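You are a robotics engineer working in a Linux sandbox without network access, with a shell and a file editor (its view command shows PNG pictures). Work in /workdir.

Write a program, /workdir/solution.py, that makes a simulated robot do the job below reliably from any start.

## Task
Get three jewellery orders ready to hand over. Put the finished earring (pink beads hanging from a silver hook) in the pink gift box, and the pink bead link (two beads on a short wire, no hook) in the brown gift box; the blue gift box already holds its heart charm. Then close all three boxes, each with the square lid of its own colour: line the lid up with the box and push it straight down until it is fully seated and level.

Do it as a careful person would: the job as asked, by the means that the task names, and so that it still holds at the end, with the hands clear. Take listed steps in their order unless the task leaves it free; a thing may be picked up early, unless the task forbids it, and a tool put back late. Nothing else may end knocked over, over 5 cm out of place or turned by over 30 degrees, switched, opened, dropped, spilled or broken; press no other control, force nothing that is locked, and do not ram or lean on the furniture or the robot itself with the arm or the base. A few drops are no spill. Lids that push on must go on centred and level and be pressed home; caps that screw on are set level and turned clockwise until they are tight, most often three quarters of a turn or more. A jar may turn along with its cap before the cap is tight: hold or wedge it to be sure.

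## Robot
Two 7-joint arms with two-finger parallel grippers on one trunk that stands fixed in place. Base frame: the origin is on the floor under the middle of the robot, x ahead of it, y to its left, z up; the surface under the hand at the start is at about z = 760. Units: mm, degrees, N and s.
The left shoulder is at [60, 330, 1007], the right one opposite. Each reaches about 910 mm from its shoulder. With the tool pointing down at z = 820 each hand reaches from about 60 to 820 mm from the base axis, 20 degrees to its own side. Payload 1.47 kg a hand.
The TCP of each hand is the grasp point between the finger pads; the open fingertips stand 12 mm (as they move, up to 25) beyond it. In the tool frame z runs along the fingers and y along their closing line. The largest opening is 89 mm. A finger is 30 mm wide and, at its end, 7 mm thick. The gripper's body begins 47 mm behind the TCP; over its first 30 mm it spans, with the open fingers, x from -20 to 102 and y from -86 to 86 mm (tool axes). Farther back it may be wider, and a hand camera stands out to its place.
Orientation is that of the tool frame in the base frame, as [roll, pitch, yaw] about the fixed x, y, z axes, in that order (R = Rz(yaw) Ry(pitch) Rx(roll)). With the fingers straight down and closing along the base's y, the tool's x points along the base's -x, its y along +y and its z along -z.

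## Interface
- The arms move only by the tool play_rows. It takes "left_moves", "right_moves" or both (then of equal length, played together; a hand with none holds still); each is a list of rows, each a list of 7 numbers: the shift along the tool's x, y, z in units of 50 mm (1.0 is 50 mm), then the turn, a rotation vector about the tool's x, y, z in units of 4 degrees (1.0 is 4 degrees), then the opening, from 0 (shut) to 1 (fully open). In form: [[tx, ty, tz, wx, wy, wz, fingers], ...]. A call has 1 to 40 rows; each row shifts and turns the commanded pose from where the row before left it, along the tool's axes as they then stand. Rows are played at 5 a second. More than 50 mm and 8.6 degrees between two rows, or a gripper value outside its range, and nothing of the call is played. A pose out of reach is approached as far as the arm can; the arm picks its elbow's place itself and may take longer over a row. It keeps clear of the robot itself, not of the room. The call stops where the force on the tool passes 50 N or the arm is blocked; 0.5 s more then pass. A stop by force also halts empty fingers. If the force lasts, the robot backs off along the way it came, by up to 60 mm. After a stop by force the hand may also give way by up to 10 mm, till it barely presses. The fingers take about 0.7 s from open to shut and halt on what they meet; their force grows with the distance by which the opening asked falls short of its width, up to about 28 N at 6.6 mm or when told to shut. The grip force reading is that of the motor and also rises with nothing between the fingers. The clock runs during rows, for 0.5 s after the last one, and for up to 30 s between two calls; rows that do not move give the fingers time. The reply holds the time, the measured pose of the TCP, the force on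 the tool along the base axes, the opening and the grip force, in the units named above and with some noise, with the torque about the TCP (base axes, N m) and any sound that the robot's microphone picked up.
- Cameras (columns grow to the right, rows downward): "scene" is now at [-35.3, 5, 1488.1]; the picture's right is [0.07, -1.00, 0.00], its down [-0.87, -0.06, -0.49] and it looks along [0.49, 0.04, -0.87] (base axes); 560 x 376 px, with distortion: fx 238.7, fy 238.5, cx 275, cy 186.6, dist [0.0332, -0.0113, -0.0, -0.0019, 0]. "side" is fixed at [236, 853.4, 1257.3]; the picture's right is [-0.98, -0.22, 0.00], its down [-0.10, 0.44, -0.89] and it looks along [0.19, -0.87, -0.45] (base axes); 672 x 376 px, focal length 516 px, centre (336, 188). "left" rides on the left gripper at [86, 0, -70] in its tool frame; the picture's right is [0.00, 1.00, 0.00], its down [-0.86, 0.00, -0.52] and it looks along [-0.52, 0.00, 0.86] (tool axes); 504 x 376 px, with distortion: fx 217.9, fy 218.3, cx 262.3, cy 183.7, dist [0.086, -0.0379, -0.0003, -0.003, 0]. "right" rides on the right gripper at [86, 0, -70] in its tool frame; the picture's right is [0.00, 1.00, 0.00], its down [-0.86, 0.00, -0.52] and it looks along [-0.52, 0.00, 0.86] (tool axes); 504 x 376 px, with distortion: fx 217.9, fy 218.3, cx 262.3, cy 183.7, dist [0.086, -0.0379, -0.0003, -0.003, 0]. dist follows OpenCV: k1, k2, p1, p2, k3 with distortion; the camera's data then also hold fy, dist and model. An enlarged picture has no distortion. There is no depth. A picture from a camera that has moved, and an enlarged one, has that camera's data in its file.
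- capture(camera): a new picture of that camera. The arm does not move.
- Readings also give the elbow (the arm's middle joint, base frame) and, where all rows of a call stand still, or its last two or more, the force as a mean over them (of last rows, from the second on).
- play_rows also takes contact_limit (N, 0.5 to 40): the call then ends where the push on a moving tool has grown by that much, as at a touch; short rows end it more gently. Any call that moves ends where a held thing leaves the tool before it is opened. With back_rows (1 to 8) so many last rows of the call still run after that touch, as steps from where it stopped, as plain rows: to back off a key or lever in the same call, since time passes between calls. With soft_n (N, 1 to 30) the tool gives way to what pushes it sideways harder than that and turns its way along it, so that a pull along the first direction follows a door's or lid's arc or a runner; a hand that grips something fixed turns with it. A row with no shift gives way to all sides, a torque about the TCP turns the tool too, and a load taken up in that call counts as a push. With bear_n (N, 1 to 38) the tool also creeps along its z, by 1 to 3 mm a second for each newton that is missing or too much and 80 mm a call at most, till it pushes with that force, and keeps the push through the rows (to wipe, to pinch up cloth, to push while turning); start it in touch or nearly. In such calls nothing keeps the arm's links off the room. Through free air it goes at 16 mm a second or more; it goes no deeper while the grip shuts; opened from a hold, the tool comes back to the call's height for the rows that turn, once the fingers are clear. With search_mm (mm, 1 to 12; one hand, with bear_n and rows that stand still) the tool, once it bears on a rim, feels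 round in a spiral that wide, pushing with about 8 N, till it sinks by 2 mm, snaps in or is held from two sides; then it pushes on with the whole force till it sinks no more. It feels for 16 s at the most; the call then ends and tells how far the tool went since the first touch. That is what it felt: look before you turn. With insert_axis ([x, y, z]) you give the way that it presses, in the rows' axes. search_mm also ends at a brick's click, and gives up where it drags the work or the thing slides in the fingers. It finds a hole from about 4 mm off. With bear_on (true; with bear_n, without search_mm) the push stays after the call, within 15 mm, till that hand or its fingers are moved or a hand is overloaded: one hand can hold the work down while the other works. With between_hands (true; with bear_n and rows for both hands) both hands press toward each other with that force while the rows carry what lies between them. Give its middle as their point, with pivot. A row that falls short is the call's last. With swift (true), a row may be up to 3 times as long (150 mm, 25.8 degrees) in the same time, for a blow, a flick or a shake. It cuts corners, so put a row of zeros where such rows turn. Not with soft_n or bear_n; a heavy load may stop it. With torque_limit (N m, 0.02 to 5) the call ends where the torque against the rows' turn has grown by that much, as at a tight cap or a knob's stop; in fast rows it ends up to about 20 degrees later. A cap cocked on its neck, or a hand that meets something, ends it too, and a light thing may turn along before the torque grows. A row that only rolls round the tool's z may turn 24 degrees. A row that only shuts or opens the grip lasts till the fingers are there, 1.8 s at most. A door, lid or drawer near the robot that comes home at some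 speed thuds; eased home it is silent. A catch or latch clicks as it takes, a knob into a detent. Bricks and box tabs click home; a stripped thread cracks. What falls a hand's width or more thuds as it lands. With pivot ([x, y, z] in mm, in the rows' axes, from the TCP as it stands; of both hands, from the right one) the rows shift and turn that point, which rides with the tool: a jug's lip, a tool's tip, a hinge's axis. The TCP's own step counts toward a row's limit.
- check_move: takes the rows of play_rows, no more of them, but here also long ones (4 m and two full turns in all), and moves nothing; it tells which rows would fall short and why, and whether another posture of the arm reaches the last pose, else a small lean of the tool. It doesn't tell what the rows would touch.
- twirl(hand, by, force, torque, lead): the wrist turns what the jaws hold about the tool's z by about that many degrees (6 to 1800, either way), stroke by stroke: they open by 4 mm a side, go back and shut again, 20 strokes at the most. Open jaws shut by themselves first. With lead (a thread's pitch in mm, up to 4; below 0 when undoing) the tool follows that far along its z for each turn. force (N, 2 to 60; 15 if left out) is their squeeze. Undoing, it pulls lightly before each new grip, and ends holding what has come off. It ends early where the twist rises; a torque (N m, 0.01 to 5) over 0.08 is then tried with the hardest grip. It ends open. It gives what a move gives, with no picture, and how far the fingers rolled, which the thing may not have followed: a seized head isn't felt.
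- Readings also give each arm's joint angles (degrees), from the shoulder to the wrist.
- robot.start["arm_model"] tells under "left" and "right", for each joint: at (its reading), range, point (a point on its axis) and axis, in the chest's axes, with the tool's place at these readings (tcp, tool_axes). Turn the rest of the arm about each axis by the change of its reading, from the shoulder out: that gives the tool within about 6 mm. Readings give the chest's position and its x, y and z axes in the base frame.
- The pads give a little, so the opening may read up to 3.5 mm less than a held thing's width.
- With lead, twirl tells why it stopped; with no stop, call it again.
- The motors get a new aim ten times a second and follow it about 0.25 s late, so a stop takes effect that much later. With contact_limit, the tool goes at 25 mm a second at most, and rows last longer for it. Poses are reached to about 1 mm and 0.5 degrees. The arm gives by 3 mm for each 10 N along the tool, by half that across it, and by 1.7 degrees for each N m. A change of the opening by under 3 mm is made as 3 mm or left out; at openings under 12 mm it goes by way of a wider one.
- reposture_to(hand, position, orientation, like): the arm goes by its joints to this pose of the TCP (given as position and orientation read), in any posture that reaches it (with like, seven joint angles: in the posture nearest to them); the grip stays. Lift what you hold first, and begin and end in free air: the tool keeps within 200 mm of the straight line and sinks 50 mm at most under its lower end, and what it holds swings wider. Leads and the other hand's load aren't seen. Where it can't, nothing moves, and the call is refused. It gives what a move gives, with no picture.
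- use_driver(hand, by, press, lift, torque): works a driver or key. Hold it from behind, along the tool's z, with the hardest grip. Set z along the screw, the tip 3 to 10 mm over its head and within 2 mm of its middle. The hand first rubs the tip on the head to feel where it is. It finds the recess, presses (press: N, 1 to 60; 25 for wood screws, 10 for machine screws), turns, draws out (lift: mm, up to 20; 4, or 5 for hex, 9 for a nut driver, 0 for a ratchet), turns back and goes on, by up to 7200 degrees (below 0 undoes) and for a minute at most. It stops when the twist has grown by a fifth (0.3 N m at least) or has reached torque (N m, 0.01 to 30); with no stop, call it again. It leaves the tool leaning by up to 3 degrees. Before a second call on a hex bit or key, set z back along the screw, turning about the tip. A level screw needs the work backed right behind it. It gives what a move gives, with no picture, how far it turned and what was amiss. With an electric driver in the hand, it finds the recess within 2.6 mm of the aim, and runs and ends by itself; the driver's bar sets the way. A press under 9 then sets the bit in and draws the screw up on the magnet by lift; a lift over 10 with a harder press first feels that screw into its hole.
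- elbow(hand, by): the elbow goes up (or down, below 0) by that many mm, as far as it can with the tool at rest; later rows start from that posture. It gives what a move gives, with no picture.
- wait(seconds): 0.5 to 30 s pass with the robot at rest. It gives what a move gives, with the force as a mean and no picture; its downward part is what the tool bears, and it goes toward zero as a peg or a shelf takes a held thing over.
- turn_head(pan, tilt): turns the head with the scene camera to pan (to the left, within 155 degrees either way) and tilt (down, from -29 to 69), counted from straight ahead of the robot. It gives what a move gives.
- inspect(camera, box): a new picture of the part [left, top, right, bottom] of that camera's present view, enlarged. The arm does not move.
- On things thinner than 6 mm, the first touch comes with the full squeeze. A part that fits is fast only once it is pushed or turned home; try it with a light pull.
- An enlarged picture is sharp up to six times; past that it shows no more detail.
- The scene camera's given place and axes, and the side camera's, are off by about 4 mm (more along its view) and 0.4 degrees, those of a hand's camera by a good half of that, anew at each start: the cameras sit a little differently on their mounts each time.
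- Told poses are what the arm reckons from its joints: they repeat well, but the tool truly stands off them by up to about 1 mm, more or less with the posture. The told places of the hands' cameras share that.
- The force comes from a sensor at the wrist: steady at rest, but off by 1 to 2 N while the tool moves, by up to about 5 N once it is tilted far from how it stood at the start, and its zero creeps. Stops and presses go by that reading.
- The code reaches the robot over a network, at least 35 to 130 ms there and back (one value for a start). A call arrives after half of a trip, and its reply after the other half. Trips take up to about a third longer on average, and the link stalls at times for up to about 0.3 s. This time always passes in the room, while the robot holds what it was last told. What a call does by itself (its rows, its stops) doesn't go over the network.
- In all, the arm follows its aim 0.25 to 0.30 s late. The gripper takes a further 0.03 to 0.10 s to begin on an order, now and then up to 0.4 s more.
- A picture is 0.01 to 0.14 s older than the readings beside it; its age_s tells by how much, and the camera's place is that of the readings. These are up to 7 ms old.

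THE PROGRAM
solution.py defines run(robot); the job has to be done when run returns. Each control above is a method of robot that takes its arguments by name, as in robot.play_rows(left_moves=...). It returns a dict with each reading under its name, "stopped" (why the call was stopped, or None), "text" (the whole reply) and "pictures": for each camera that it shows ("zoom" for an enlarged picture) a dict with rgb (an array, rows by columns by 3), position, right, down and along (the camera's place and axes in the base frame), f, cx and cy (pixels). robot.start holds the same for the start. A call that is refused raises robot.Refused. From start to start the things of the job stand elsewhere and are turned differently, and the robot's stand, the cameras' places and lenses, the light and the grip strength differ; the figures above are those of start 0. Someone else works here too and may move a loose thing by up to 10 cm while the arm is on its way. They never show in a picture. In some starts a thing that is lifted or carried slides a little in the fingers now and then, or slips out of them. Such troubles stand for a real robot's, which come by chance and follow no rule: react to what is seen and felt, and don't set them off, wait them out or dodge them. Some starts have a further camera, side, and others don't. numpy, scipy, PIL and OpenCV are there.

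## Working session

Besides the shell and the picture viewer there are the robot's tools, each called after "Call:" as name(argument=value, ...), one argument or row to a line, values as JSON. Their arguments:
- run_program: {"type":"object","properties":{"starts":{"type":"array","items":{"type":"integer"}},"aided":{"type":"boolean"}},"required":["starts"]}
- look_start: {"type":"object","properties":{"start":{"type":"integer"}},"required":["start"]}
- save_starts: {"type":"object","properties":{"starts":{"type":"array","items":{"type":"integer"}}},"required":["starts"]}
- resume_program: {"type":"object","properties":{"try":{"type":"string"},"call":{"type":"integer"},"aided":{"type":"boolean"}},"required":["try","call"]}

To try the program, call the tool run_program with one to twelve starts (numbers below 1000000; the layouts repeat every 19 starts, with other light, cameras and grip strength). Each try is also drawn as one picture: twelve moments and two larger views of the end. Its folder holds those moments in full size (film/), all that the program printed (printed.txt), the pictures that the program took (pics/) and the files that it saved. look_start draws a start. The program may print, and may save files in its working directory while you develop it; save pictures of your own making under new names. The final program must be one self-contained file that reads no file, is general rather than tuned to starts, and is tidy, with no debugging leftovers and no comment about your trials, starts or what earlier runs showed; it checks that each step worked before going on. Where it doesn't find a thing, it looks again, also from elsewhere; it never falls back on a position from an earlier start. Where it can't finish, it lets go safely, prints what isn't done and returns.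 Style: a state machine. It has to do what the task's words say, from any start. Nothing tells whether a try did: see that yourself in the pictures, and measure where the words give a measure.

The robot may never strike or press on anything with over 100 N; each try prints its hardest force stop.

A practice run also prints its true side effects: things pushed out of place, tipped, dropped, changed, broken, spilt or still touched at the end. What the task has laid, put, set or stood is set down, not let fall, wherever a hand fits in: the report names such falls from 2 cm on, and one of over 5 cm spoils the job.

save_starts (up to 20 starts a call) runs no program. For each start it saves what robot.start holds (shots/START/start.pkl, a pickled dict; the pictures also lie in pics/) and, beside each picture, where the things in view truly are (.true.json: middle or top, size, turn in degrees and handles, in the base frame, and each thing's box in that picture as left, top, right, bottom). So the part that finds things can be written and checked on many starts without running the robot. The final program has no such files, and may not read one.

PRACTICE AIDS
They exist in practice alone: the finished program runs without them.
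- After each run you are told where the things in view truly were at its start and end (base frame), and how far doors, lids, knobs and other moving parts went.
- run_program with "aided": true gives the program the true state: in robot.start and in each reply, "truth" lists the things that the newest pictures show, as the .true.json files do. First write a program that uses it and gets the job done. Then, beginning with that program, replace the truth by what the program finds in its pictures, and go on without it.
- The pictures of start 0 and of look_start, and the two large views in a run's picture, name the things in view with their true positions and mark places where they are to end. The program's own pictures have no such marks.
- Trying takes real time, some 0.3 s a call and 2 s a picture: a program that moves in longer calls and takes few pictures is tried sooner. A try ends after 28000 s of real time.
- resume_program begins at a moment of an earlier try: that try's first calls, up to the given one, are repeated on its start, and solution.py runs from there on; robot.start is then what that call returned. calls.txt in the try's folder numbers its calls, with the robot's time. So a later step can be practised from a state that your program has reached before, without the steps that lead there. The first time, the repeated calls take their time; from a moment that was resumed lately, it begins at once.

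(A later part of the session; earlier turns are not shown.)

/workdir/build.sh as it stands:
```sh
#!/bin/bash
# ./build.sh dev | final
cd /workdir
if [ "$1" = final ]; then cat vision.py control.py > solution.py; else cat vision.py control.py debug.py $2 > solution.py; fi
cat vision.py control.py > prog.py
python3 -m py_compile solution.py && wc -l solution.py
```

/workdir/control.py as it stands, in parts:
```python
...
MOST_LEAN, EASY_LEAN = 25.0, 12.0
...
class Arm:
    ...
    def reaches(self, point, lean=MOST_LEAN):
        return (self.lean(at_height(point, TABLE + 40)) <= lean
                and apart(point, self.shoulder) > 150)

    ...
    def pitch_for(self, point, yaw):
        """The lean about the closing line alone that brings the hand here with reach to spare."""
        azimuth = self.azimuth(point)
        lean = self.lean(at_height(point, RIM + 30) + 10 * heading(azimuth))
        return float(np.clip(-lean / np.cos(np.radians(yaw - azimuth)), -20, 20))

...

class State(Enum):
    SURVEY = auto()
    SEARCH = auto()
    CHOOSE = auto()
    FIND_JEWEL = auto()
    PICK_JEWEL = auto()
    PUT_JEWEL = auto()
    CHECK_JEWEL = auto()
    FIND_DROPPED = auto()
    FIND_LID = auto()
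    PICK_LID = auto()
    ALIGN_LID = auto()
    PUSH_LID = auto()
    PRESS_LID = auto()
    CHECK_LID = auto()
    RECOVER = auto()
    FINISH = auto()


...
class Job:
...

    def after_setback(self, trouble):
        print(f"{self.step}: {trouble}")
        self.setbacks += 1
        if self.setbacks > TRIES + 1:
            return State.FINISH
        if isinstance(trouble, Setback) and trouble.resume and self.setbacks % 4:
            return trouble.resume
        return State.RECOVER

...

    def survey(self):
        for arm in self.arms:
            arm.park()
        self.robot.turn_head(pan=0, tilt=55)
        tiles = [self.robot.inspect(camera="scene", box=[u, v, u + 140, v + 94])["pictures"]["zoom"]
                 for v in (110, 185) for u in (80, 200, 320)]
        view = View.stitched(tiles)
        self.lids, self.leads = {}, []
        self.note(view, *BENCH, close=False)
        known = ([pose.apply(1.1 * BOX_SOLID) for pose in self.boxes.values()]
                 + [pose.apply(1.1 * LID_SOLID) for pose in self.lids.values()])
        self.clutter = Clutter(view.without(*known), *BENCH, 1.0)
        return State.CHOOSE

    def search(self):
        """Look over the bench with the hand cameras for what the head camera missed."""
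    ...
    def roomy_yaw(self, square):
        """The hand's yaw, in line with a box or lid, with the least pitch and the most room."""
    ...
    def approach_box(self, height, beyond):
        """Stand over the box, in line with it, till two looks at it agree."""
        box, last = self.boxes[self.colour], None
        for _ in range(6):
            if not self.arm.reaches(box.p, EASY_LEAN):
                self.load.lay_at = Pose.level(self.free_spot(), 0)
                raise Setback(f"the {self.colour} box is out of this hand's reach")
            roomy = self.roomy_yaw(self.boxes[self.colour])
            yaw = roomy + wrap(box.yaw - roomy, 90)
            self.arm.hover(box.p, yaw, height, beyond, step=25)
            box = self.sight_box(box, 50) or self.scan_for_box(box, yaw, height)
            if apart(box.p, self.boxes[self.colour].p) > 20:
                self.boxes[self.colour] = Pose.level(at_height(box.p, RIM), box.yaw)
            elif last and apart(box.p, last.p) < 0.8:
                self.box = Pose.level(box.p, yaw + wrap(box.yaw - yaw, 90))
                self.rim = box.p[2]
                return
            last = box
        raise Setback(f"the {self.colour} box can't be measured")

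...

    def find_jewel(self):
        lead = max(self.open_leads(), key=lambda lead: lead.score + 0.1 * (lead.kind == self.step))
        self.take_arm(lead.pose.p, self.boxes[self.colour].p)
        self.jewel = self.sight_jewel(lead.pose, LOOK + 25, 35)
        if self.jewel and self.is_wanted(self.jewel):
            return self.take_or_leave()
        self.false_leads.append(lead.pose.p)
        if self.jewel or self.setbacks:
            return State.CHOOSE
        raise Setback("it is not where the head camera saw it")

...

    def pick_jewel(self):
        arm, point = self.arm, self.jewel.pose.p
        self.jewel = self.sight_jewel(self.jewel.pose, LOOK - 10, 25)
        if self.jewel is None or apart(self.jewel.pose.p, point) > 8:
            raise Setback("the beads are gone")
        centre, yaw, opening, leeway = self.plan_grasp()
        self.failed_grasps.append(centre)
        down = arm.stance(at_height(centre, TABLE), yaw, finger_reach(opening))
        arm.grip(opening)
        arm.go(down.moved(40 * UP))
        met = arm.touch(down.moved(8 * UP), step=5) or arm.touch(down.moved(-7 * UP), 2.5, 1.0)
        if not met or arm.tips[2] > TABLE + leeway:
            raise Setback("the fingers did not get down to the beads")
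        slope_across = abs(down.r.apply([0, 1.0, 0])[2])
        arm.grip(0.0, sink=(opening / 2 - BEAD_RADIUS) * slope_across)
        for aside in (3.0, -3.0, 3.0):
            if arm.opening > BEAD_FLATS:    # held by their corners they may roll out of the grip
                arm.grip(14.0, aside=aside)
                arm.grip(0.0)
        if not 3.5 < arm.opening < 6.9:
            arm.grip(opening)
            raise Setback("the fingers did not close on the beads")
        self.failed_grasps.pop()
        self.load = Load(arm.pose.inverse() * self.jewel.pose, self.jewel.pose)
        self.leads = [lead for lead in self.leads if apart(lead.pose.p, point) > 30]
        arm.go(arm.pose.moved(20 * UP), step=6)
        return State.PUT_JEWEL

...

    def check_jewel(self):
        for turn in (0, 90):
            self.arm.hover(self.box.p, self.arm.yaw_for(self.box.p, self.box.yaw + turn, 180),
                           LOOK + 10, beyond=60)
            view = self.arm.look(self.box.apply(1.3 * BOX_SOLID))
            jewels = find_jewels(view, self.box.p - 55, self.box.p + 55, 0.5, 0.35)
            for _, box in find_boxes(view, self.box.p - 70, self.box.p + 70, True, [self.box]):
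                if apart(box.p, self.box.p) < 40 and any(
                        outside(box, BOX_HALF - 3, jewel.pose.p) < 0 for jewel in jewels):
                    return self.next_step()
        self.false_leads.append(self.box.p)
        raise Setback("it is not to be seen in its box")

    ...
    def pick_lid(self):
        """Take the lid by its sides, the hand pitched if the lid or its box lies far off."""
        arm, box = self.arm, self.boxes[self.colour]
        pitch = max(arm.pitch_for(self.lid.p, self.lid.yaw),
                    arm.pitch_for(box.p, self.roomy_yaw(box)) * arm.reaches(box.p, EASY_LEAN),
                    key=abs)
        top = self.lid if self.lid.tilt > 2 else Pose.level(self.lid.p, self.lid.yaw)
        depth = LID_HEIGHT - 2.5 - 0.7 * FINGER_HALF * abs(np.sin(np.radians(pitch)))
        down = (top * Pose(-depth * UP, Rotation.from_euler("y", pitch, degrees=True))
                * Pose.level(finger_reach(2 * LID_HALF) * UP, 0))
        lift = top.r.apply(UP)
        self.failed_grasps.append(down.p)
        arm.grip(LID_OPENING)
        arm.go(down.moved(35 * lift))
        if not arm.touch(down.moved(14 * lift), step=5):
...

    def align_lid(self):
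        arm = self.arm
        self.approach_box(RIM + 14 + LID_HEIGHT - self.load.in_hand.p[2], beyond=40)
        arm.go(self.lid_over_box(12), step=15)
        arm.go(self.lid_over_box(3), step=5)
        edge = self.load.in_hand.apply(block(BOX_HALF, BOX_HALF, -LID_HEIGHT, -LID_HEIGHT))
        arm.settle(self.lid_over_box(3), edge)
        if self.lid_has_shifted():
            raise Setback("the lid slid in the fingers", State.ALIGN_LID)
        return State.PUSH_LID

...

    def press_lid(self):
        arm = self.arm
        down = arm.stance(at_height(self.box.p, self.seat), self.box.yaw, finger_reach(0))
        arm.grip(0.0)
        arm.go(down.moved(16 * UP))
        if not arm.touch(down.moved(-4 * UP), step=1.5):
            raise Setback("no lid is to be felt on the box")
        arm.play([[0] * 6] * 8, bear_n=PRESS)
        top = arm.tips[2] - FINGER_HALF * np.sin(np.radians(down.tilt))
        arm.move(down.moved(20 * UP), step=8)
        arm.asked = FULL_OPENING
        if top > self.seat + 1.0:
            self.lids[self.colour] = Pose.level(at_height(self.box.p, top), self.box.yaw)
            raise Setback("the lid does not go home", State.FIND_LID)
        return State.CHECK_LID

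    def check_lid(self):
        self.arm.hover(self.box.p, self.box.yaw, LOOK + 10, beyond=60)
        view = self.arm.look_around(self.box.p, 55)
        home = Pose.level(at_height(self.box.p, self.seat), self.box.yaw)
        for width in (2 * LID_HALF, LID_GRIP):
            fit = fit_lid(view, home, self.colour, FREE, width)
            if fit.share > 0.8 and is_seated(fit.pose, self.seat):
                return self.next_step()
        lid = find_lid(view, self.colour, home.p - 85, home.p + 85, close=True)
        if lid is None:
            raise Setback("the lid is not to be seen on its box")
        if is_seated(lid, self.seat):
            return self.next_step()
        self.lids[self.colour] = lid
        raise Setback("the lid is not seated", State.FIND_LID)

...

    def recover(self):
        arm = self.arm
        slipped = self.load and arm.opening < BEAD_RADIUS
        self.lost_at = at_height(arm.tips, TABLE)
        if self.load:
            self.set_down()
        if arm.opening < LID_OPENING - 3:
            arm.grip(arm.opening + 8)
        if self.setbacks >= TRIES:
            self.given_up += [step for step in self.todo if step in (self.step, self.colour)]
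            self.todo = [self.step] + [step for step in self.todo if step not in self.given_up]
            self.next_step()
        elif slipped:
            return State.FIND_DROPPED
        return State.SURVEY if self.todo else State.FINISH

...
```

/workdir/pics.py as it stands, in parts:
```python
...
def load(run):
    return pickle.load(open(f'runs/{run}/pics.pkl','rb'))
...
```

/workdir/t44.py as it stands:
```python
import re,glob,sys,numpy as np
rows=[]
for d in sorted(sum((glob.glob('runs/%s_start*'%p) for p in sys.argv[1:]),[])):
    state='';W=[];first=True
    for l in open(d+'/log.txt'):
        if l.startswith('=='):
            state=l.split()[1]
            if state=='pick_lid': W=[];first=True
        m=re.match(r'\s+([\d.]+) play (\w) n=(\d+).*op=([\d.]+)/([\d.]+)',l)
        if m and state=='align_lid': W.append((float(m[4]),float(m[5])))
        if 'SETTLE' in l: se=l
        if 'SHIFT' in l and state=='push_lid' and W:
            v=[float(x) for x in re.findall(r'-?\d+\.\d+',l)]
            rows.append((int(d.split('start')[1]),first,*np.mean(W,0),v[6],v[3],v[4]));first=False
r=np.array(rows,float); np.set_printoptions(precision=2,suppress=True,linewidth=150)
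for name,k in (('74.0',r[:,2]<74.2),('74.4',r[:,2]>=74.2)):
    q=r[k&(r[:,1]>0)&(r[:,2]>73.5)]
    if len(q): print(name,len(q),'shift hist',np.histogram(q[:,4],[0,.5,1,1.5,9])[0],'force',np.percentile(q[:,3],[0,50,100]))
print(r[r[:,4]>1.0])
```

Call:
run_program(
  starts=[6,139,10,3,9,13],
)

```text
start 6: the program ran to its end; ended at 274 s after 186 calls; force stops 0; side effects: gift box was pushed out of place; picture: runs/044_start6/film.png
truly, at the start (base frame, mm): gift box middle [374.0, 157.0, 773.0], turned 135.0 degrees; gift box middle [676.0, 6.0, 773.0], turned -82.0 degrees; gift box lid middle [512.0, -77.0, 766.0], turned -122.0 degrees; gift box lid middle [341.0, -187.0, 766.0], turned 71.0 degrees; gift box lid middle [510.0, 314.0, 766.0], turned -26.0 degrees; gift box middle [480.0, 110.0, 773.0], turned -90.0 degrees; heart charm middle [489.0, 110.0, 762.0], turned -90.0 degrees; round-nose pliers handle middle [582.0, -55.0, 766.0], turned to -0.0 degrees (shut 0.0, open 15.0); round-nose pliers middle [607.0, -52.0, 766.0], turned -90.0 degrees; sorting dish middle [650.0, -200.0, 772.0], turned -90.0 degrees; bead drop middle [468.0, -404.0, 763.0], turned to -60.6 degrees (shut -125.0, open 125.0); steel bangle middle [700.0, -285.0, 762.0], turned -90.0 degrees; brass bangle middle [670.0, -370.0, 762.0], turned -90.0 degrees; sorting dish middle [630.0, 380.0, 772.0], turned -90.0 degrees; sponge middle [630.0, -480.0, 776.0]
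truly, at the end (base frame, mm): gift box middle [375.0, 157.0, 773.0], turned 135.0 degrees; gift box middle [724.0, -10.0, 773.0], turned -20.0 degrees; gift box lid middle [724.0, -10.0, 781.0], turned 160.0 degrees; gift box lid middle [375.0, 158.0, 781.0], turned 45.0 degrees; gift box lid middle [481.0, 109.0, 781.0], turned -90.0 degrees; gift box middle [480.0, 109.0, 773.0], turned -90.0 degrees; kitchen scale tare button middle [574.0, 615.0, 779.0], slid to -0.0 (shut 0.0, open 2.0); sponge middle [630.0, -480.0, 776.0]
truly, parts that move: round-nose pliers handle turns from 0 (shut) to 15 (open) degrees: -0 at the start, -0 to -0 on the way, -0 at the end; bead drop turns from -125 (shut) to 125 (open) degrees: -60.6 at the start, -60.6 to -9.2 on the way, -26.8 at the end; kitchen scale tare button slides from 0 (shut) to 2 (open) mm: -0 at the start, -0 to -0 on the way, -0 at the end; flat-nose pliers handle turns from 0 (shut) to 24 (open) degrees: -0 at the start, -0 to -0 on the way, -0 at the end; cleaner time key slides from 0 (shut) to 2 (open) mm: -0 at the start, -0 to -0 on the way, -0 at the end; hook eye turns from 0 (shut) to 70 (open) degrees: -0 at the start, -0 to -0 on the way, -0 at the end
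Both pieces are packed and all three boxes are closed.

start 139: the program ran to its end; ended at 262 s after 197 calls; force stops 0; side effects: none; picture: runs/044_start139/film.png
truly, at the start (base frame, mm): gift box middle [374.0, 157.0, 773.0], turned 135.0 degrees; gift box middle [676.0, 6.0, 773.0], turned -82.0 degrees; gift box lid middle [512.0, -77.0, 766.0], turned -122.0 degrees; gift box lid middle [341.0, -187.0, 766.0], turned 71.0 degrees; gift box lid middle [510.0, 314.0, 766.0], turned -26.0 degrees; gift box middle [480.0, 110.0, 773.0], turned -90.0 degrees; heart charm middle [489.0, 110.0, 762.0], turned -90.0 degrees; round-nose pliers handle middle [582.0, -55.0, 766.0], turned to -0.0 degrees (shut 0.0, open 15.0); round-nose pliers middle [607.0, -52.0, 766.0], turned -90.0 degrees; sorting dish middle [630.0, 380.0, 772.0], turned -90.0 degrees; sorting dish middle [650.0, -200.0, 772.0], turned -90.0 degrees
truly, at the end (base frame, mm): gift box middle [375.0, 157.0, 773.0], turned 134.0 degrees; gift box middle [665.0, -51.0, 773.0], turned -82.0 degrees; gift box lid middle [665.0, -51.0, 781.0], turned 98.0 degrees; gift box lid middle [375.0, 156.0, 781.0], turned 44.0 degrees; gift box lid middle [480.0, 109.0, 781.0], turned -90.0 degrees; gift box middle [480.0, 109.0, 773.0], turned -90.0 degrees; kitchen scale tare button middle [574.0, 615.0, 779.0], slid to -0.0 (shut 0.0, open 2.0); sponge middle [630.0, -480.0, 776.0]
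truly, parts that move: round-nose pliers handle turns from 0 (shut) to 15 (open) degrees: -0 at the start, -0 to -0 on the way, -0 at the end; kitchen scale tare button slides from 0 (shut) to 2 (open) mm: -0 at the start, -0 to -0 on the way, -0 at the end; bead drop turns from -125 (shut) to 125 (open) degrees: -60.6 at the start, -66.6 to -16 on the way, -47.2 at the end; flat-nose pliers handle turns from 0 (shut) to 24 (open) degrees: -0 at the start, -0 to -0 on the way, -0 at the end; bottom right findings cabinet drawer slides from 0 (shut) to 117 (open) mm: 0 at the start, 0 to 0 on the way, 0 at the end; top drawer unit drawer slides from 0 (shut) to 455 (open) mm: 0 at the start, 0 to 0 on the way, 0 at the end; hook eye turns from 0 (shut) to 70 (open) degrees: -0 at the start, -0 to -0 on the way, -0 at the end
brown: the lid caught on the rim
brown: the lid caught on the rim
Both pieces are packed and all three boxes are closed.

start 10: the program ran to its end; ended at 339 s after 241 calls; force stops 0; side effects: none; picture: runs/044_start10/film.png
truly, at the start (base frame, mm): gift box middle [484.0, -112.0, 773.0], turned -79.0 degrees; gift box middle [376.0, 160.0, 773.0], turned -160.0 degrees; gift box lid middle [521.0, -258.0, 766.0], turned 85.0 degrees; gift box lid middle [446.0, 44.0, 766.0], turned -121.0 degrees; gift box lid middle [362.0, 341.0, 766.0], turned 118.0 degrees; gift box middle [480.0, 160.0, 773.0], turned -90.0 degrees; heart charm middle [489.0, 160.0, 762.0], turned -90.0 degrees; bead drop middle [537.0, -359.0, 763.0], turned to -60.6 degrees (shut -125.0, open 125.0); sorting dish middle [650.0, -150.0, 772.0], turned -90.0 degrees; round-nose pliers handle middle [582.0, -5.0, 766.0], turned to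 -0.0 degrees (shut 0.0, open 15.0); round-nose pliers middle [607.0, -2.0, 766.0], turned -90.0 degrees; brass bangle middle [670.0, -320.0, 762.0], turned -90.0 degrees; steel bangle middle [700.0, -235.0, 762.0], turned -90.0 degrees; sponge middle [630.0, -430.0, 776.0]; sorting dish middle [630.0, 430.0, 772.0], turned -90.0 degrees
truly, at the end (base frame, mm): gift box middle [484.0, -113.0, 773.0], turned -79.0 degrees; gift box middle [375.0, 158.0, 773.0], turned -160.0 degrees; gift box lid middle [375.0, 158.0, 781.0], turned 110.0 degrees; gift box lid middle [483.0, -113.0, 781.0], turned 11.0 degrees; gift box lid middle [480.0, 159.0, 781.0], turned 90.0 degrees; gift box middle [480.0, 159.0, 773.0], turned -90.0 degrees; kitchen scale tare button middle [574.0, 665.0, 779.0], slid to -0.0 (shut 0.0, open 2.0); sponge middle [630.0, -430.0, 776.0]; sorting dish middle [630.0, 430.0, 772.0], turned -90.0 degrees; water jug middle [680.0, -575.0, 832.0], turned -70.0 degrees
truly, parts that move: bead drop turns from -125 (shut) to 125 (open) degrees: -60.6 at the start, -60.6 to 42.5 on the way, -41.1 at the end; round-nose pliers handle turns from 0 (shut) to 15 (open) degrees: -0 at the start, -0 to -0 on the way, -0 at the end; kitchen scale tare button slides from 0 (shut) to 2 (open) mm: -0 at the start, -0 to -0 on the way, -0 at the end; cleaner time key slides from 0 (shut) to 2 (open) mm: -0 at the start, -0 to -0 on the way, -0 at the end; top drawer unit drawer slides from 0 (shut) to 455 (open) mm: 0 at the start, 0 to 0 on the way, 0 at the end; flat-nose pliers handle turns from 0 (shut) to 24 (open) degrees: -0 at the start, -0 to -0 on the way, -0 at the end; hook eye turns from 0 (shut) to 70 (open) degrees: -0 at the start, -0 to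 -0 on the way, -0 at the end; hook eye turns from 0 (shut) to 70 (open) degrees: -0 at the start, -0 to -0 on the way, -0 at the end
earring: the pink box is out of this hand's reach
link: the brown box is out of this hand's reach
pink: the pink box is out of this hand's reach
pink: the lid slid in the fingers
Both pieces are packed and all three boxes are closed.

start 3: the program ran to its end; ended at 288 s after 211 calls; force stops 0; side effects: none; picture: runs/044_start3/film.png
truly, at the start (base frame, mm): gift box middle [449.0, -136.0, 773.0], turned 149.0 degrees; gift box middle [475.0, 103.0, 773.0], turned -79.0 degrees; gift box lid middle [583.0, -110.0, 766.0], turned 144.0 degrees; gift box lid middle [448.0, -347.0, 766.0], turned -82.0 degrees; gift box lid middle [601.0, 492.0, 766.0], turned -147.0 degrees; gift box middle [580.0, 160.0, 773.0], turned -90.0 degrees; heart charm middle [589.0, 160.0, 762.0], turned -90.0 degrees
truly, at the end (base frame, mm): gift box middle [449.0, -136.0, 773.0], turned 149.0 degrees; gift box middle [477.0, 103.0, 773.0], turned -79.0 degrees; gift box lid middle [477.0, 102.0, 781.0], turned -169.0 degrees; gift box lid middle [449.0, -136.0, 781.0], turned 59.0 degrees; gift box lid middle [580.0, 159.0, 781.0], turned 90.0 degrees; gift box middle [580.0, 159.0, 773.0], turned -90.0 degrees
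truly, parts that move: bead drop turns from -125 (shut) to 125 (open) degrees: -60.6 at the start, -70.6 to -13.6 on the way, -48.7 at the end; round-nose pliers handle turns from 0 (shut) to 15 (open) degrees: -0 at the start, -0 to -0 on the way, -0 at the end; cleaner time key slides from 0 (shut) to 2 (open) mm: -0 at the start, -0 to -0 on the way, -0 at the end; top drawer unit drawer slides from 0 (shut) to 455 (open) mm: 0 at the start, 0 to 0 on the way, 0 at the end; flat-nose pliers handle turns from 0 (shut) to 24 (open) degrees: -0 at the start, -0 to -0 on the way, -0 at the end; kitchen scale tare button slides from 0 (shut) to 2 (open) mm: -0 at the start, -0 to -0 on the way, -0 at the end
earring: the pink box is out of this hand's reach
pink: the pink box is out of this hand's reach
Both pieces are packed and all three boxes are closed.

start 9: the program ran to its end; ended at 372 s after 271 calls; force stops 0; side effects: none; picture: runs/044_start9/film.png
truly, at the start (base frame, mm): gift box middle [483.0, -109.0, 773.0], turned 165.0 degrees; gift box middle [475.0, 80.0, 773.0], turned -61.0 degrees; gift box lid middle [634.0, -26.0, 766.0], turned -11.0 degrees; gift box lid middle [472.0, -212.0, 766.0], turned -105.0 degrees; gift box lid middle [613.0, 420.0, 766.0], turned 3.0 degrees; gift box middle [580.0, 110.0, 773.0], turned -90.0 degrees; heart charm middle [589.0, 110.0, 762.0], turned -90.0 degrees; round-nose pliers handle middle [682.0, -55.0, 766.0], turned to -0.0 degrees (shut 0.0, open 15.0)
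truly, at the end (base frame, mm): gift box middle [484.0, -109.0, 773.0], turned 165.0 degrees; gift box middle [475.0, 80.0, 773.0], turned -61.0 degrees; gift box lid middle [476.0, 80.0, 781.0], turned 29.0 degrees; gift box lid middle [484.0, -108.0, 781.0], turned -105.0 degrees; gift box lid middle [580.0, 110.0, 781.0], turned -90.0 degrees; gift box middle [580.0, 110.0, 773.0], turned -90.0 degrees
truly, parts that move: round-nose pliers handle turns from 0 (shut) to 15 (open) degrees: -0 at the start, -0 to -0 on the way, -0 at the end; flat-nose pliers handle turns from 0 (shut) to 24 (open) degrees: -0 at the start, -0 to -0 on the way, -0 at the end; cleaner time key slides from 0 (shut) to 2 (open) mm: -0 at the start, -0 to -0 on the way, -0 at the end; top drawer unit drawer slides from 0 (shut) to 455 (open) mm: 0 at the start, 0 to 0 on the way, 0 at the end; bead drop turns from -125 (shut) to 125 (open) degrees: -60.6 at the start, -65.3 to 5.9 on the way, -21.1 at the end; kitchen scale tare button slides from 0 (shut) to 2 (open) mm: -0 at the start, -0 to -0 on the way, -0 at the end
earring: the pink box is out of this hand's reach
link: the brown box is out of this hand's reach
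pink: the pink box is out of this hand's reach
pink: the pink box is out of this hand's reach
Both pieces are packed and all three boxes are closed.

start 13: the program ran to its end; ended at 216 s after 155 calls; force stops 0; side effects: none; picture: runs/044_start13/film.png
truly, at the start (base frame, mm): gift box middle [389.0, 26.0, 773.0], turned -91.0 degrees; gift box middle [493.0, -4.0, 773.0], turned 80.0 degrees; gift box lid middle [535.0, -248.0, 766.0], turned -6.0 degrees; gift box lid middle [384.0, -107.0, 766.0], turned 162.0 degrees; gift box lid middle [373.0, 312.0, 766.0], turned -153.0 degrees; gift box middle [480.0, 110.0, 773.0], turned -90.0 degrees; sorting dish middle [650.0, -200.0, 772.0], turned -90.0 degrees; heart charm middle [489.0, 110.0, 762.0], turned -90.0 degrees; round-nose pliers handle middle [582.0, -55.0, 766.0], turned to -0.0 degrees (shut 0.0, open 15.0); round-nose pliers middle [607.0, -52.0, 766.0], turned -90.0 degrees; steel bangle middle [700.0, -285.0, 762.0], turned -90.0 degrees; brass bangle middle [670.0, -370.0, 762.0], turned -90.0 degrees; sponge middle [630.0, -480.0, 776.0]
truly, at the end (base frame, mm): gift box middle [389.0, 27.0, 773.0], turned -91.0 degrees; gift box middle [494.0, -4.0, 773.0], turned 79.0 degrees; gift box lid middle [493.0, -4.0, 781.0], turned -11.0 degrees; gift box lid middle [389.0, 27.0, 781.0], turned 179.0 degrees; gift box lid middle [480.0, 110.0, 781.0], turned -180.0 degrees; gift box middle [480.0, 110.0, 773.0], turned -90.0 degrees; kitchen scale tare button middle [574.0, 615.0, 779.0], slid to -0.0 (shut 0.0, open 2.0); sponge middle [630.0, -480.0, 776.0]
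truly, parts that move: round-nose pliers handle turns from 0 (shut) to 15 (open) degrees: -0 at the start, -0 to -0 on the way, -0 at the end; kitchen scale tare button slides from 0 (shut) to 2 (open) mm: -0 at the start, -0 to -0 on the way, -0 at the end; cleaner time key slides from 0 (shut) to 2 (open) mm: -0 at the start, -0 to -0 on the way, -0 at the end; cleaner start key slides from 0 (shut) to 2 (open) mm: -0 at the start, -0 to -0 on the way, -0 at the end; bead drop turns from -125 (shut) to 125 (open) degrees: -60.6 at the start, -60.6 to 8.1 on the way, -11.1 at the end; flat-nose pliers handle turns from 0 (shut) to 24 (open) degrees: -0 at the start, -0 to -0 on the way, -0 at the end
Both pieces are packed and all three boxes are closed.
```

```bash
cd /workdir; awk "/== find_lid \[.pink/{f=1} /== find_lid \[.brown/{f=0} f" runs/044_start9/log.txt | grep -E "^==|!!|   lid|PITCH|sight_box|limit" | cut -c1-150 | head -40; echo; awk "/== pick_lid \[.brown/{f=1} /== find_lid \[.blue/{f=0} f" runs/044_start139/log.txt | grep -E "^==|!!|SETTLE|SHIFT|PITCH|   box|limit': 4" | cut -c1-250; grep -E "PITCH|SHIFT|SETTLE" runs/044_start6/log.txt | head -4; python3 t44.py 042 043 044
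```

```text
== find_lid ['pink']
   lid (634.76 -26.98 770.96 | 0.19 -0.11 -10.70)
== pick_lid ['pink']
    169.6 play r n=5 {'contact_limit': 3.0} pos=[628.3, -26.5, 794.3] rpy=[-0.2, 20.0, -10.8] F=[-0.1, -0.8, -0.4] T=[0.09, -0.04, 0.03] op=80.8/0.1 j
    171.2 play r n=5 {'contact_limit': 3.0} pos=[628.5, -25.1, 781.7] rpy=[-0.2, 20.0, -10.8] F=[0.1, -0.9, -0.4] T=[0.11, -0.02, 0.04] op=80.8/0.1 j=
    PITCH (2.09 -0.27 -12.41 | 0.47 19.99 -0.00)
== align_lid ['pink']
!! setback the pink box is out of this hand's reach
== recover ['pink']
    178.4 play r n=11 {'contact_limit': 3.0} pos=[531.0, -0.9, 789.0] rpy=[-4.0, 2.8, 0.1] F=[0.0, 0.0, 0.0] T=[0.0, -0.01, -0.01] op=74.0/3.8 j=-12,4
    180.3 play r n=6 {'contact_limit': 3.0} pos=[531.3, -0.8, 781.2] rpy=[-4.1, 2.8, 0.1] F=[-0.3, -0.1, -0.1] T=[0.02, -0.05, 0.0] op=74.4/3.8 j=-12,
== survey ['pink']
== choose ['pink']
== find_lid ['pink']
   lid (609.17 -31.64 771.33 | 0.23 -0.08 0.35)
== pick_lid ['pink']
    209.0 play r n=5 {'contact_limit': 3.0} pos=[602.4, -30.8, 794.6] rpy=[-0.1, 19.1, 0.3] F=[0.1, -0.9, -0.4] T=[0.12, -0.02, 0.04] op=80.8/0.0 j=-1
    210.6 play r n=5 {'contact_limit': 3.0} pos=[604.1, -32.0, 782.2] rpy=[-0.1, 19.6, 0.2] F=[0.2, -0.8, -0.3] T=[0.1, -0.01, 0.03] op=80.8/0.1 j=-13
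    PITCH (1.25 0.22 -12.20 | 0.14 19.52 0.02)
== align_lid ['pink']
!! setback the pink box is out of this hand's reach
== recover ['pink']
    217.7 play r n=11 {'contact_limit': 3.0} pos=[531.4, 0.1, 789.2] rpy=[-3.3, 2.9, 0.1] F=[-0.2, -0.4, 1.0] T=[0.0, -0.03, -0.02] op=74.0/2.5 j=-15,
    219.6 play r n=6 {'contact_limit': 3.0} pos=[531.2, 0.8, 780.3] rpy=[-3.4, 2.8, 0.2] F=[-0.3, -0.1, -0.1] T=[0.0, -0.05, -0.01] op=74.4/2.9 j=-14,
== survey ['pink']
== choose ['pink']
== find_lid ['pink']
   lid (531.93 1.85 772.24 | 0.19 0.04 0.22)
== pick_lid ['pink']
    239.5 play l n=5 {'contact_limit': 3.0} pos=[529.4, 1.8, 795.8] rpy=[0.0, 10.3, 0.2] F=[0.5, -0.1, 0.4] T=[0.03, 0.09, 0.01] op=80.8/0.1 j=-10,42,
    241.1 play l n=5 {'contact_limit': 3.0} pos=[528.8, 1.4, 781.8] rpy=[0.0, 10.2, 0.2] F=[0.7, -0.3, 0.3] T=[0.05, 0.12, 0.01] op=80.8/0.1 j=-8,44,5
    PITCH (1.27 0.34 -10.04 | 0.19 10.24 0.02)
== align_lid ['pink']
    pic 25 ['look', 'sight_box', '_sight_box']
    sight_box 50 (475.43 80.48 786.05 | 0.00 0.00 28.75)
    pic 26 ['look', 'sight_box', '_sight_box']
    sight_box 50 (475.35 80.67 786.02 | 0.00 0.00 28.82)
== push_lid ['pink']
    256.9 play l n=4 {'contact_limit': 4.0} pos=[472.3, 79.0, 804.3] rpy=[-0.5, 11.3, 28.9] F=[0.6, -0.4, 0.0] T=[0.05, 0.08, 0.03] op=74.0/1.8 j=-18,
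    258.4 play l n=4 {'contact_limit': 4.0} pos=[472.7, 79.0, 797.2] rpy=[0.0, 10.5, 29.0] F=[0.4, 0.1, 0.2] T=[-0.04, 0.07, 0.01] op=74.4/3.2 j=-18,2

== pick_lid ['brown']
    PITCH (-0.80 0.36 -8.26 | 0.08 0.14 0.04)
== align_lid ['brown']
    SETTLE [-0.79  0.05  0.78] [-0.03  0.09  0.28] (0.21 0.24 0.27 | -0.44 0.67 -0.29)
    SHIFT (0.01 -0.04 0.06 | 0.08 -0.08 -0.04) 0.16 share 0.98
   box (374.73 156.25 786.58 | 0.00 0.00 -45.54) in_hand (-1.10 0.01 -8.15 | 0.06 0.17 -0.12)
== push_lid ['brown']
    186.5 play r n=4 {'contact_limit': 4.0} pos=[375.9, 155.5, 804.0] rpy=[0.6, -0.6, -45.7] F=[0.3, 0.2, 0.7] T=[-0.04, 0.06, 0.0] op=74.1/3.3 j=24,40,40,99,-30,53,-59 
    SHIFT (0.40 0.04 0.33 | -0.50 2.27 -0.13) 2.16 share 0.90
!! setback the lid caught on the rim
== align_lid ['brown']
    SETTLE [ 0.42 -0.23  0.16] [ 0.23 -0.03  0.46] (0.52 0.11 0.43 | -0.43 0.84 -0.22)
    SHIFT (-0.18 -0.02 0.02 | -0.05 -0.21 -0.09) 0.22 share 0.98
   box (374.81 156.41 786.41 | 0.00 0.00 -45.68) in_hand (-0.82 0.06 -7.91 | -0.43 2.44 -0.21)
== push_lid ['brown']
    196.1 play r n=4 {'contact_limit': 4.0} pos=[375.7, 155.8, 803.6] rpy=[0.0, 1.6, -45.7] F=[0.5, 0.2, 1.2] T=[-0.04, 0.09, -0.01] op=74.1/2.8 j=25,39,38,99,-31,53,-57 
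    SHIFT (0.34 0.00 0.34 | -0.28 2.57 -0.01) 2.23 share 0.99
!! setback the lid caught on the rim
== align_lid ['brown']
    SETTLE [ 0.09 -0.12  0.19] [ 0.16 -0.02  0.18] (0.29 -0.01 0.17 | -0.03 0.33 -0.08)
    SHIFT (-0.11 0.00 0.00 | -0.05 -0.13 0.03) 0.12 share 0.97
   box (374.48 156.30 786.51 | 0.00 0.00 -45.66) in_hand (-0.60 -0.01 -9.78 | 0.07 4.23 -0.14)
== push_lid ['brown']
    203.4 play r n=4 {'contact_limit': 4.0} pos=[373.8, 156.8, 806.5] rpy=[0.1, 4.0, -45.6] F=[0.0, 0.1, 0.9] T=[-0.02, -0.01, -0.01] op=74.1/2.6 j=28,39,37,98,-33,55,-56 
    SHIFT (-0.23 0.00 0.19 | 0.11 -2.58 -0.03) 1.98 share 0.85
== press_lid ['brown']
== check_lid ['brown']
== choose ['blue']
    PITCH (-1.47 0.23 -11.08 | 0.02 -13.00 -0.07)
    SETTLE [ 0.36 -0.19 -0.55] [-0.14  0.2   0.79] (-0.32 0.57 0.78 | -0.92 -0.44 -0.17)
    SHIFT (0.10 -0.11 -0.11 | 0.12 -0.04 0.10) 0.23 share 0.98
    SHIFT (0.09 -0.12 -0.10 | 0.14 -0.04 0.09) 0.23 share 0.93
74.0 67 shift hist [55  1  6  5] force [2.1  2.72 3.6 ]
74.4 2 shift hist [2 0 0 0] force [2.35 2.87 3.38]
[[121.     1.    74.1    2.38   1.26   0.61  -0.78]
 [143.     1.    74.1    3.48   1.85   0.5    1.98]
 [151.     1.    74.     2.86   1.57   0.48   1.76]
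 [151.     0.    74.     2.94   1.43   0.88   0.33]
 [152.     1.    74.1    3.27   2.12   0.42   2.  ]
 [155.     1.    74.     2.45   1.4    0.63   0.74]
 [ 28.     1.    73.9    3.08   1.92  -0.47  -2.38]
 [  4.     1.    74.     2.13   1.2    0.7    0.61]
 [  4.     1.    74.     2.43   1.12   0.64   0.61]
 [139.     1.    74.1    2.72   2.16  -0.5    2.27]
 [139.     0.    74.1    2.74   2.23  -0.28   2.57]
 [139.     0.    74.1    2.72   1.98   0.11  -2.58]
 [  3.     1.    73.8    2.64   1.39  -0.41   1.57]
 [  3.     1.    73.8    2.6    1.48   0.42   1.67]]
```

```bash
cd /workdir && python3 - <<'E'
def sub(path, pairs):
    s=open(path).read()
    for a,b in pairs:
        assert s.count(a)==1,(a,s.count(a))
        s=s.replace(a,b)
    open(path,'w').write(s)
sub('control.py',[
('''        pitch = max(arm.pitch_for(self.lid.p, self.lid.yaw),
                    arm.pitch_for(box.p, self.roomy_yaw(box)) * arm.reaches(box.p, EASY_LEAN),
                    key=abs)
''','''        pitch = arm.pitch_for(self.lid.p, self.lid.yaw)
        if arm.reaches(box.p, EASY_LEAN):
            pitch = max(pitch, arm.pitch_for(box.p, self.roomy_yaw(box)), key=abs)
'''),
('''class State(Enum):
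''','''class State(Enum):
    """Each state is the method of Job with the same name; it returns the next state.

    SURVEY -> CHOOSE, which goes to SEARCH while a thing is missing, and else to
        FIND_JEWEL -> PICK_JEWEL -> PUT_JEWEL -> CHECK_JEWEL -> CHOOSE, or to
        FIND_LID -> PICK_LID -> ALIGN_LID -> PUSH_LID -> PRESS_LID -> CHECK_LID -> CHOOSE.
    A failed check leads to RECOVER, and from there to SURVEY or FIND_DROPPED.
    """
'''),
('''            if not self.arm.reaches(box.p, EASY_LEAN):
                self.load.lay_at''','''            if not self.arm.reaches(box.p, EASY_LEAN):      # lay the load out for the other hand
                self.load.lay_at'''),
('''    def recover(self):
        arm = self.arm
''','''    def recover(self):
        """Empty the hand and begin the step anew, or give it up after too many setbacks."""
        arm = self.arm
'''),
('''    def press_lid(self):
        arm = self.arm
''','''    def press_lid(self):
        """Press the lid's middle straight down with shut fingers, and feel how low it sits."""
        arm = self.arm
'''),
('''    def align_lid(self):
        arm = self.arm
''','''    def align_lid(self):
        """Measure lid and box in one picture, and bring the lid level and square over the rim."""
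        arm = self.arm
'''),
('''    def pick_jewel(self):
        arm, point''','''    def pick_jewel(self):
        """Feel down to the bench round the beads, and take the piece by them."""
        arm, point'''),
('''    def check_jewel(self):
''','''    def check_jewel(self):
        """Look into the box, from a second side if need be."""
'''),
('''    def check_lid(self):
''','''    def check_lid(self):
        """See that the lid lies level at its seated height."""
'''),
('''    def survey(self):
''','''    def survey(self):
        """With both arms parked, find the boxes, lids and beads with the head camera."""
'''),
('''    def find_jewel(self):
''','''    def find_jewel(self):
        """Follow the best lead, and see from close by whether it is the wanted piece."""
'''),
('''    def after_setback(self, trouble):
''','''    def after_setback(self, trouble):
        """Try again at once where the setback says so, but every fourth time from the top."""
'''),
])
E
./build.sh final; awk 'length>100{print FILENAME":"FNR": "length}' solution.py
python3 - <<'E'
import ast,re,collections
src=open('/workdir/solution.py').read(); t=ast.parse(src)
names=set()
for n in ast.walk(t):
    if isinstance(n,(ast.FunctionDef,ast.ClassDef)): names.add(n.name)
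    if isinstance(n,ast.Name) and isinstance(n.ctx,ast.Store): names.add(n.id)
    if isinstance(n,ast.Attribute) and isinstance(n.ctx,ast.Store): names.add(n.attr)
    if isinstance(n,ast.alias): names.add(n.asname or n.name)
    if isinstance(n,ast.arg): names.add(n.arg)
loads=collections.Counter([n.id for n in ast.walk(t) if isinstance(n,ast.Name) and isinstance(n.ctx,ast.Load)]+[n.attr for n in ast.walk(t) if isinstance(n,ast.Attribute) and isinstance(n.ctx,ast.Load)])
print(sorted(n for n in names if not loads[n]))
print([l for l in src.split('\n') if re.search(r'(?i)\b(trial|starts?|debug|runs?|todo:|open\(|pickle|truth)\b',l) and ('#' in l or '"""' in l)])
E
grep -n "#" solution.py | grep -v "# ---" | cut -c1-140 | head -60
```

```text
1389 solution.py
['_', '__mul__', 'align_lid', 'check_jewel', 'check_lid', 'choose', 'find_dropped', 'find_jewel', 'pick_jewel', 'pick_lid', 'press_lid', 'push_lid', 'put_jewel', 'recover', 'search', 'survey']
['    """A pair of beads. Its x axis runs along the wire, toward the hook if there is one."""', '    """Thin dark lines that run on from the beads, beyond their own loops."""']
23:LID_LYING = TABLE + LID_HEIGHT          # top of a lid that lies on the bench
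24:LID_SEATED = RIM + 1.5                  # top of a lid that is pressed home
26:# Hue of the card as (log red/green, log blue/green), relative to the grey bench.
30:LINING = np.array([0.016, -0.068])      # hue of the inside of a box
249:FLAT = (1, 1, 0, 0, 0, 1)       # which of x, y, z and the three turns a fit may change
253:PROFILE_STEP = 0.5              # pixels between the samples across an edge
259:    share: float = 0.0          # of the visible outline, the part that matches
260:    length: float = 0.0         # the length that matches
457:    wire: np.ndarray            # points of the bare wire that hangs on the beads
507:        run_on.append(np.maximum(before, after))        # as on the wall of the pink box
544:# A hand's pose is upright here: z up from the TCP, y along the closing line and
545:# x away from the hand camera. TOOL turns that into the robot's own tool frame.
551:PARK_JOINTS = [-136, 65, 137, 130, -39, 104, -124]  # a posture from which the whole bench is open
552:AIM_STEPS = np.array([1, 1, 1, 0.5, 0.5, 0.5])      # the arm's resolution in place and turn
553:CRUISE, LOOK = TABLE + 170, TABLE + 75      # TCP heights for long moves and for close looks
591:        self.match = 0.62           # the fit that a new calibration has to beat
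611:    # Reach
646:    # Motion
754:    # Sight
795:TRIES = 8                       # setbacks that one step may have before it is given up
796:BEAD_FLATS = 6.2                # the most that the fingers read on the beads' flat faces
798:LID_GRIP = 72.9                 # a light grip: a squeezed lid is too narrow for its box
840:        self.todo = [*ORDERS, *HUES]            # two pieces to pack, then three boxes to close
842:        self.setbacks = 0                       # of the present step, as are the next two
844:        self.boxes, self.lids, self.leads = {}, {}, []      # the overview of the bench
846:        self.box = self.lid = self.jewel = self.view = None     # seen from close by
847:        self.rim = RIM                          # its height as the working arm reckons it
895:    # The overview
990:    # Carrying
1023:            if not self.arm.reaches(box.p, EASY_LEAN):      # lay the load out for the other hand
1045:    # Jewellery
1113:        if on_top:                      # the beads lie on a thing, and the fingers may stand on it
1163:            if arm.opening > BEAD_FLATS:    # held by their corners they may roll out of the grip
1210:    # Lids
1346:    # Trouble
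```

```bash
cd /workdir && ls && wc -l solution.py && python -c "import ast;ast.parse(open('solution.py').read())" && cat build.sh && ls runs | tail -5
```

```text
__pycache__
base.py
build.sh
cj.py
control.py
control_old1.py
control_old2.py
control_old3.py
control_old4.py
control_old5.py
control_old6.py
control_old7.py
data.py
debug.py
e.py
ev.py
exp1.py
exp10.py
exp11.py
exp12.py
exp13.py
exp14.py
exp15.py
exp16.py
exp17.py
exp18.py
exp2.py
exp3.py
exp4.py
exp5.py
exp6.py
exp7.py
exp8.py
exp9.py
exp_head.py
inj.py
jewel_truth.pkl
jewel_views.pkl
layouts.pkl
lg.py
lp.py
mont.py
pics
pics.py
prog.py
runs
shots
solution.py
st.py
start0
t10.py
t11.py
t12.py
t13.py
t14.py
t15.py
t16.py
t17.py
t18.py
t19.py
t2.py
t20.py
t21.py
t22.py
t23.py
t24.py
t25.py
t26.py
t27.py
t28.py
t29.py
t3.py
t30.py
t31.py
t32.py
t33.py
t34.py
t35.py
t36.py
t37.py
t38.py
t39.py
t4.py
t40.py
t41.py
t42.py
t43.py
t44.py
t45.py
t46.py
t47.py
t48.py
t49.py
t5.py
t6.py
t7.py
t8.py
t9.py
t_survey.py
tools_truth.py
view
vision.py
vision_old2.py
vision_old3.py
vision_old4.py
vision_old5.py
vision_old6.py
1389 solution.py
#!/bin/bash
# ./build.sh dev | final
cd /workdir
if [ "$1" = final ]; then cat vision.py control.py > solution.py; else cat vision.py control.py debug.py $2 > solution.py; fi
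cat vision.py control.py > prog.py
python3 -m py_compile solution.py && wc -l solution.py
044_start13
044_start139
044_start3
044_start6
044_start9
```

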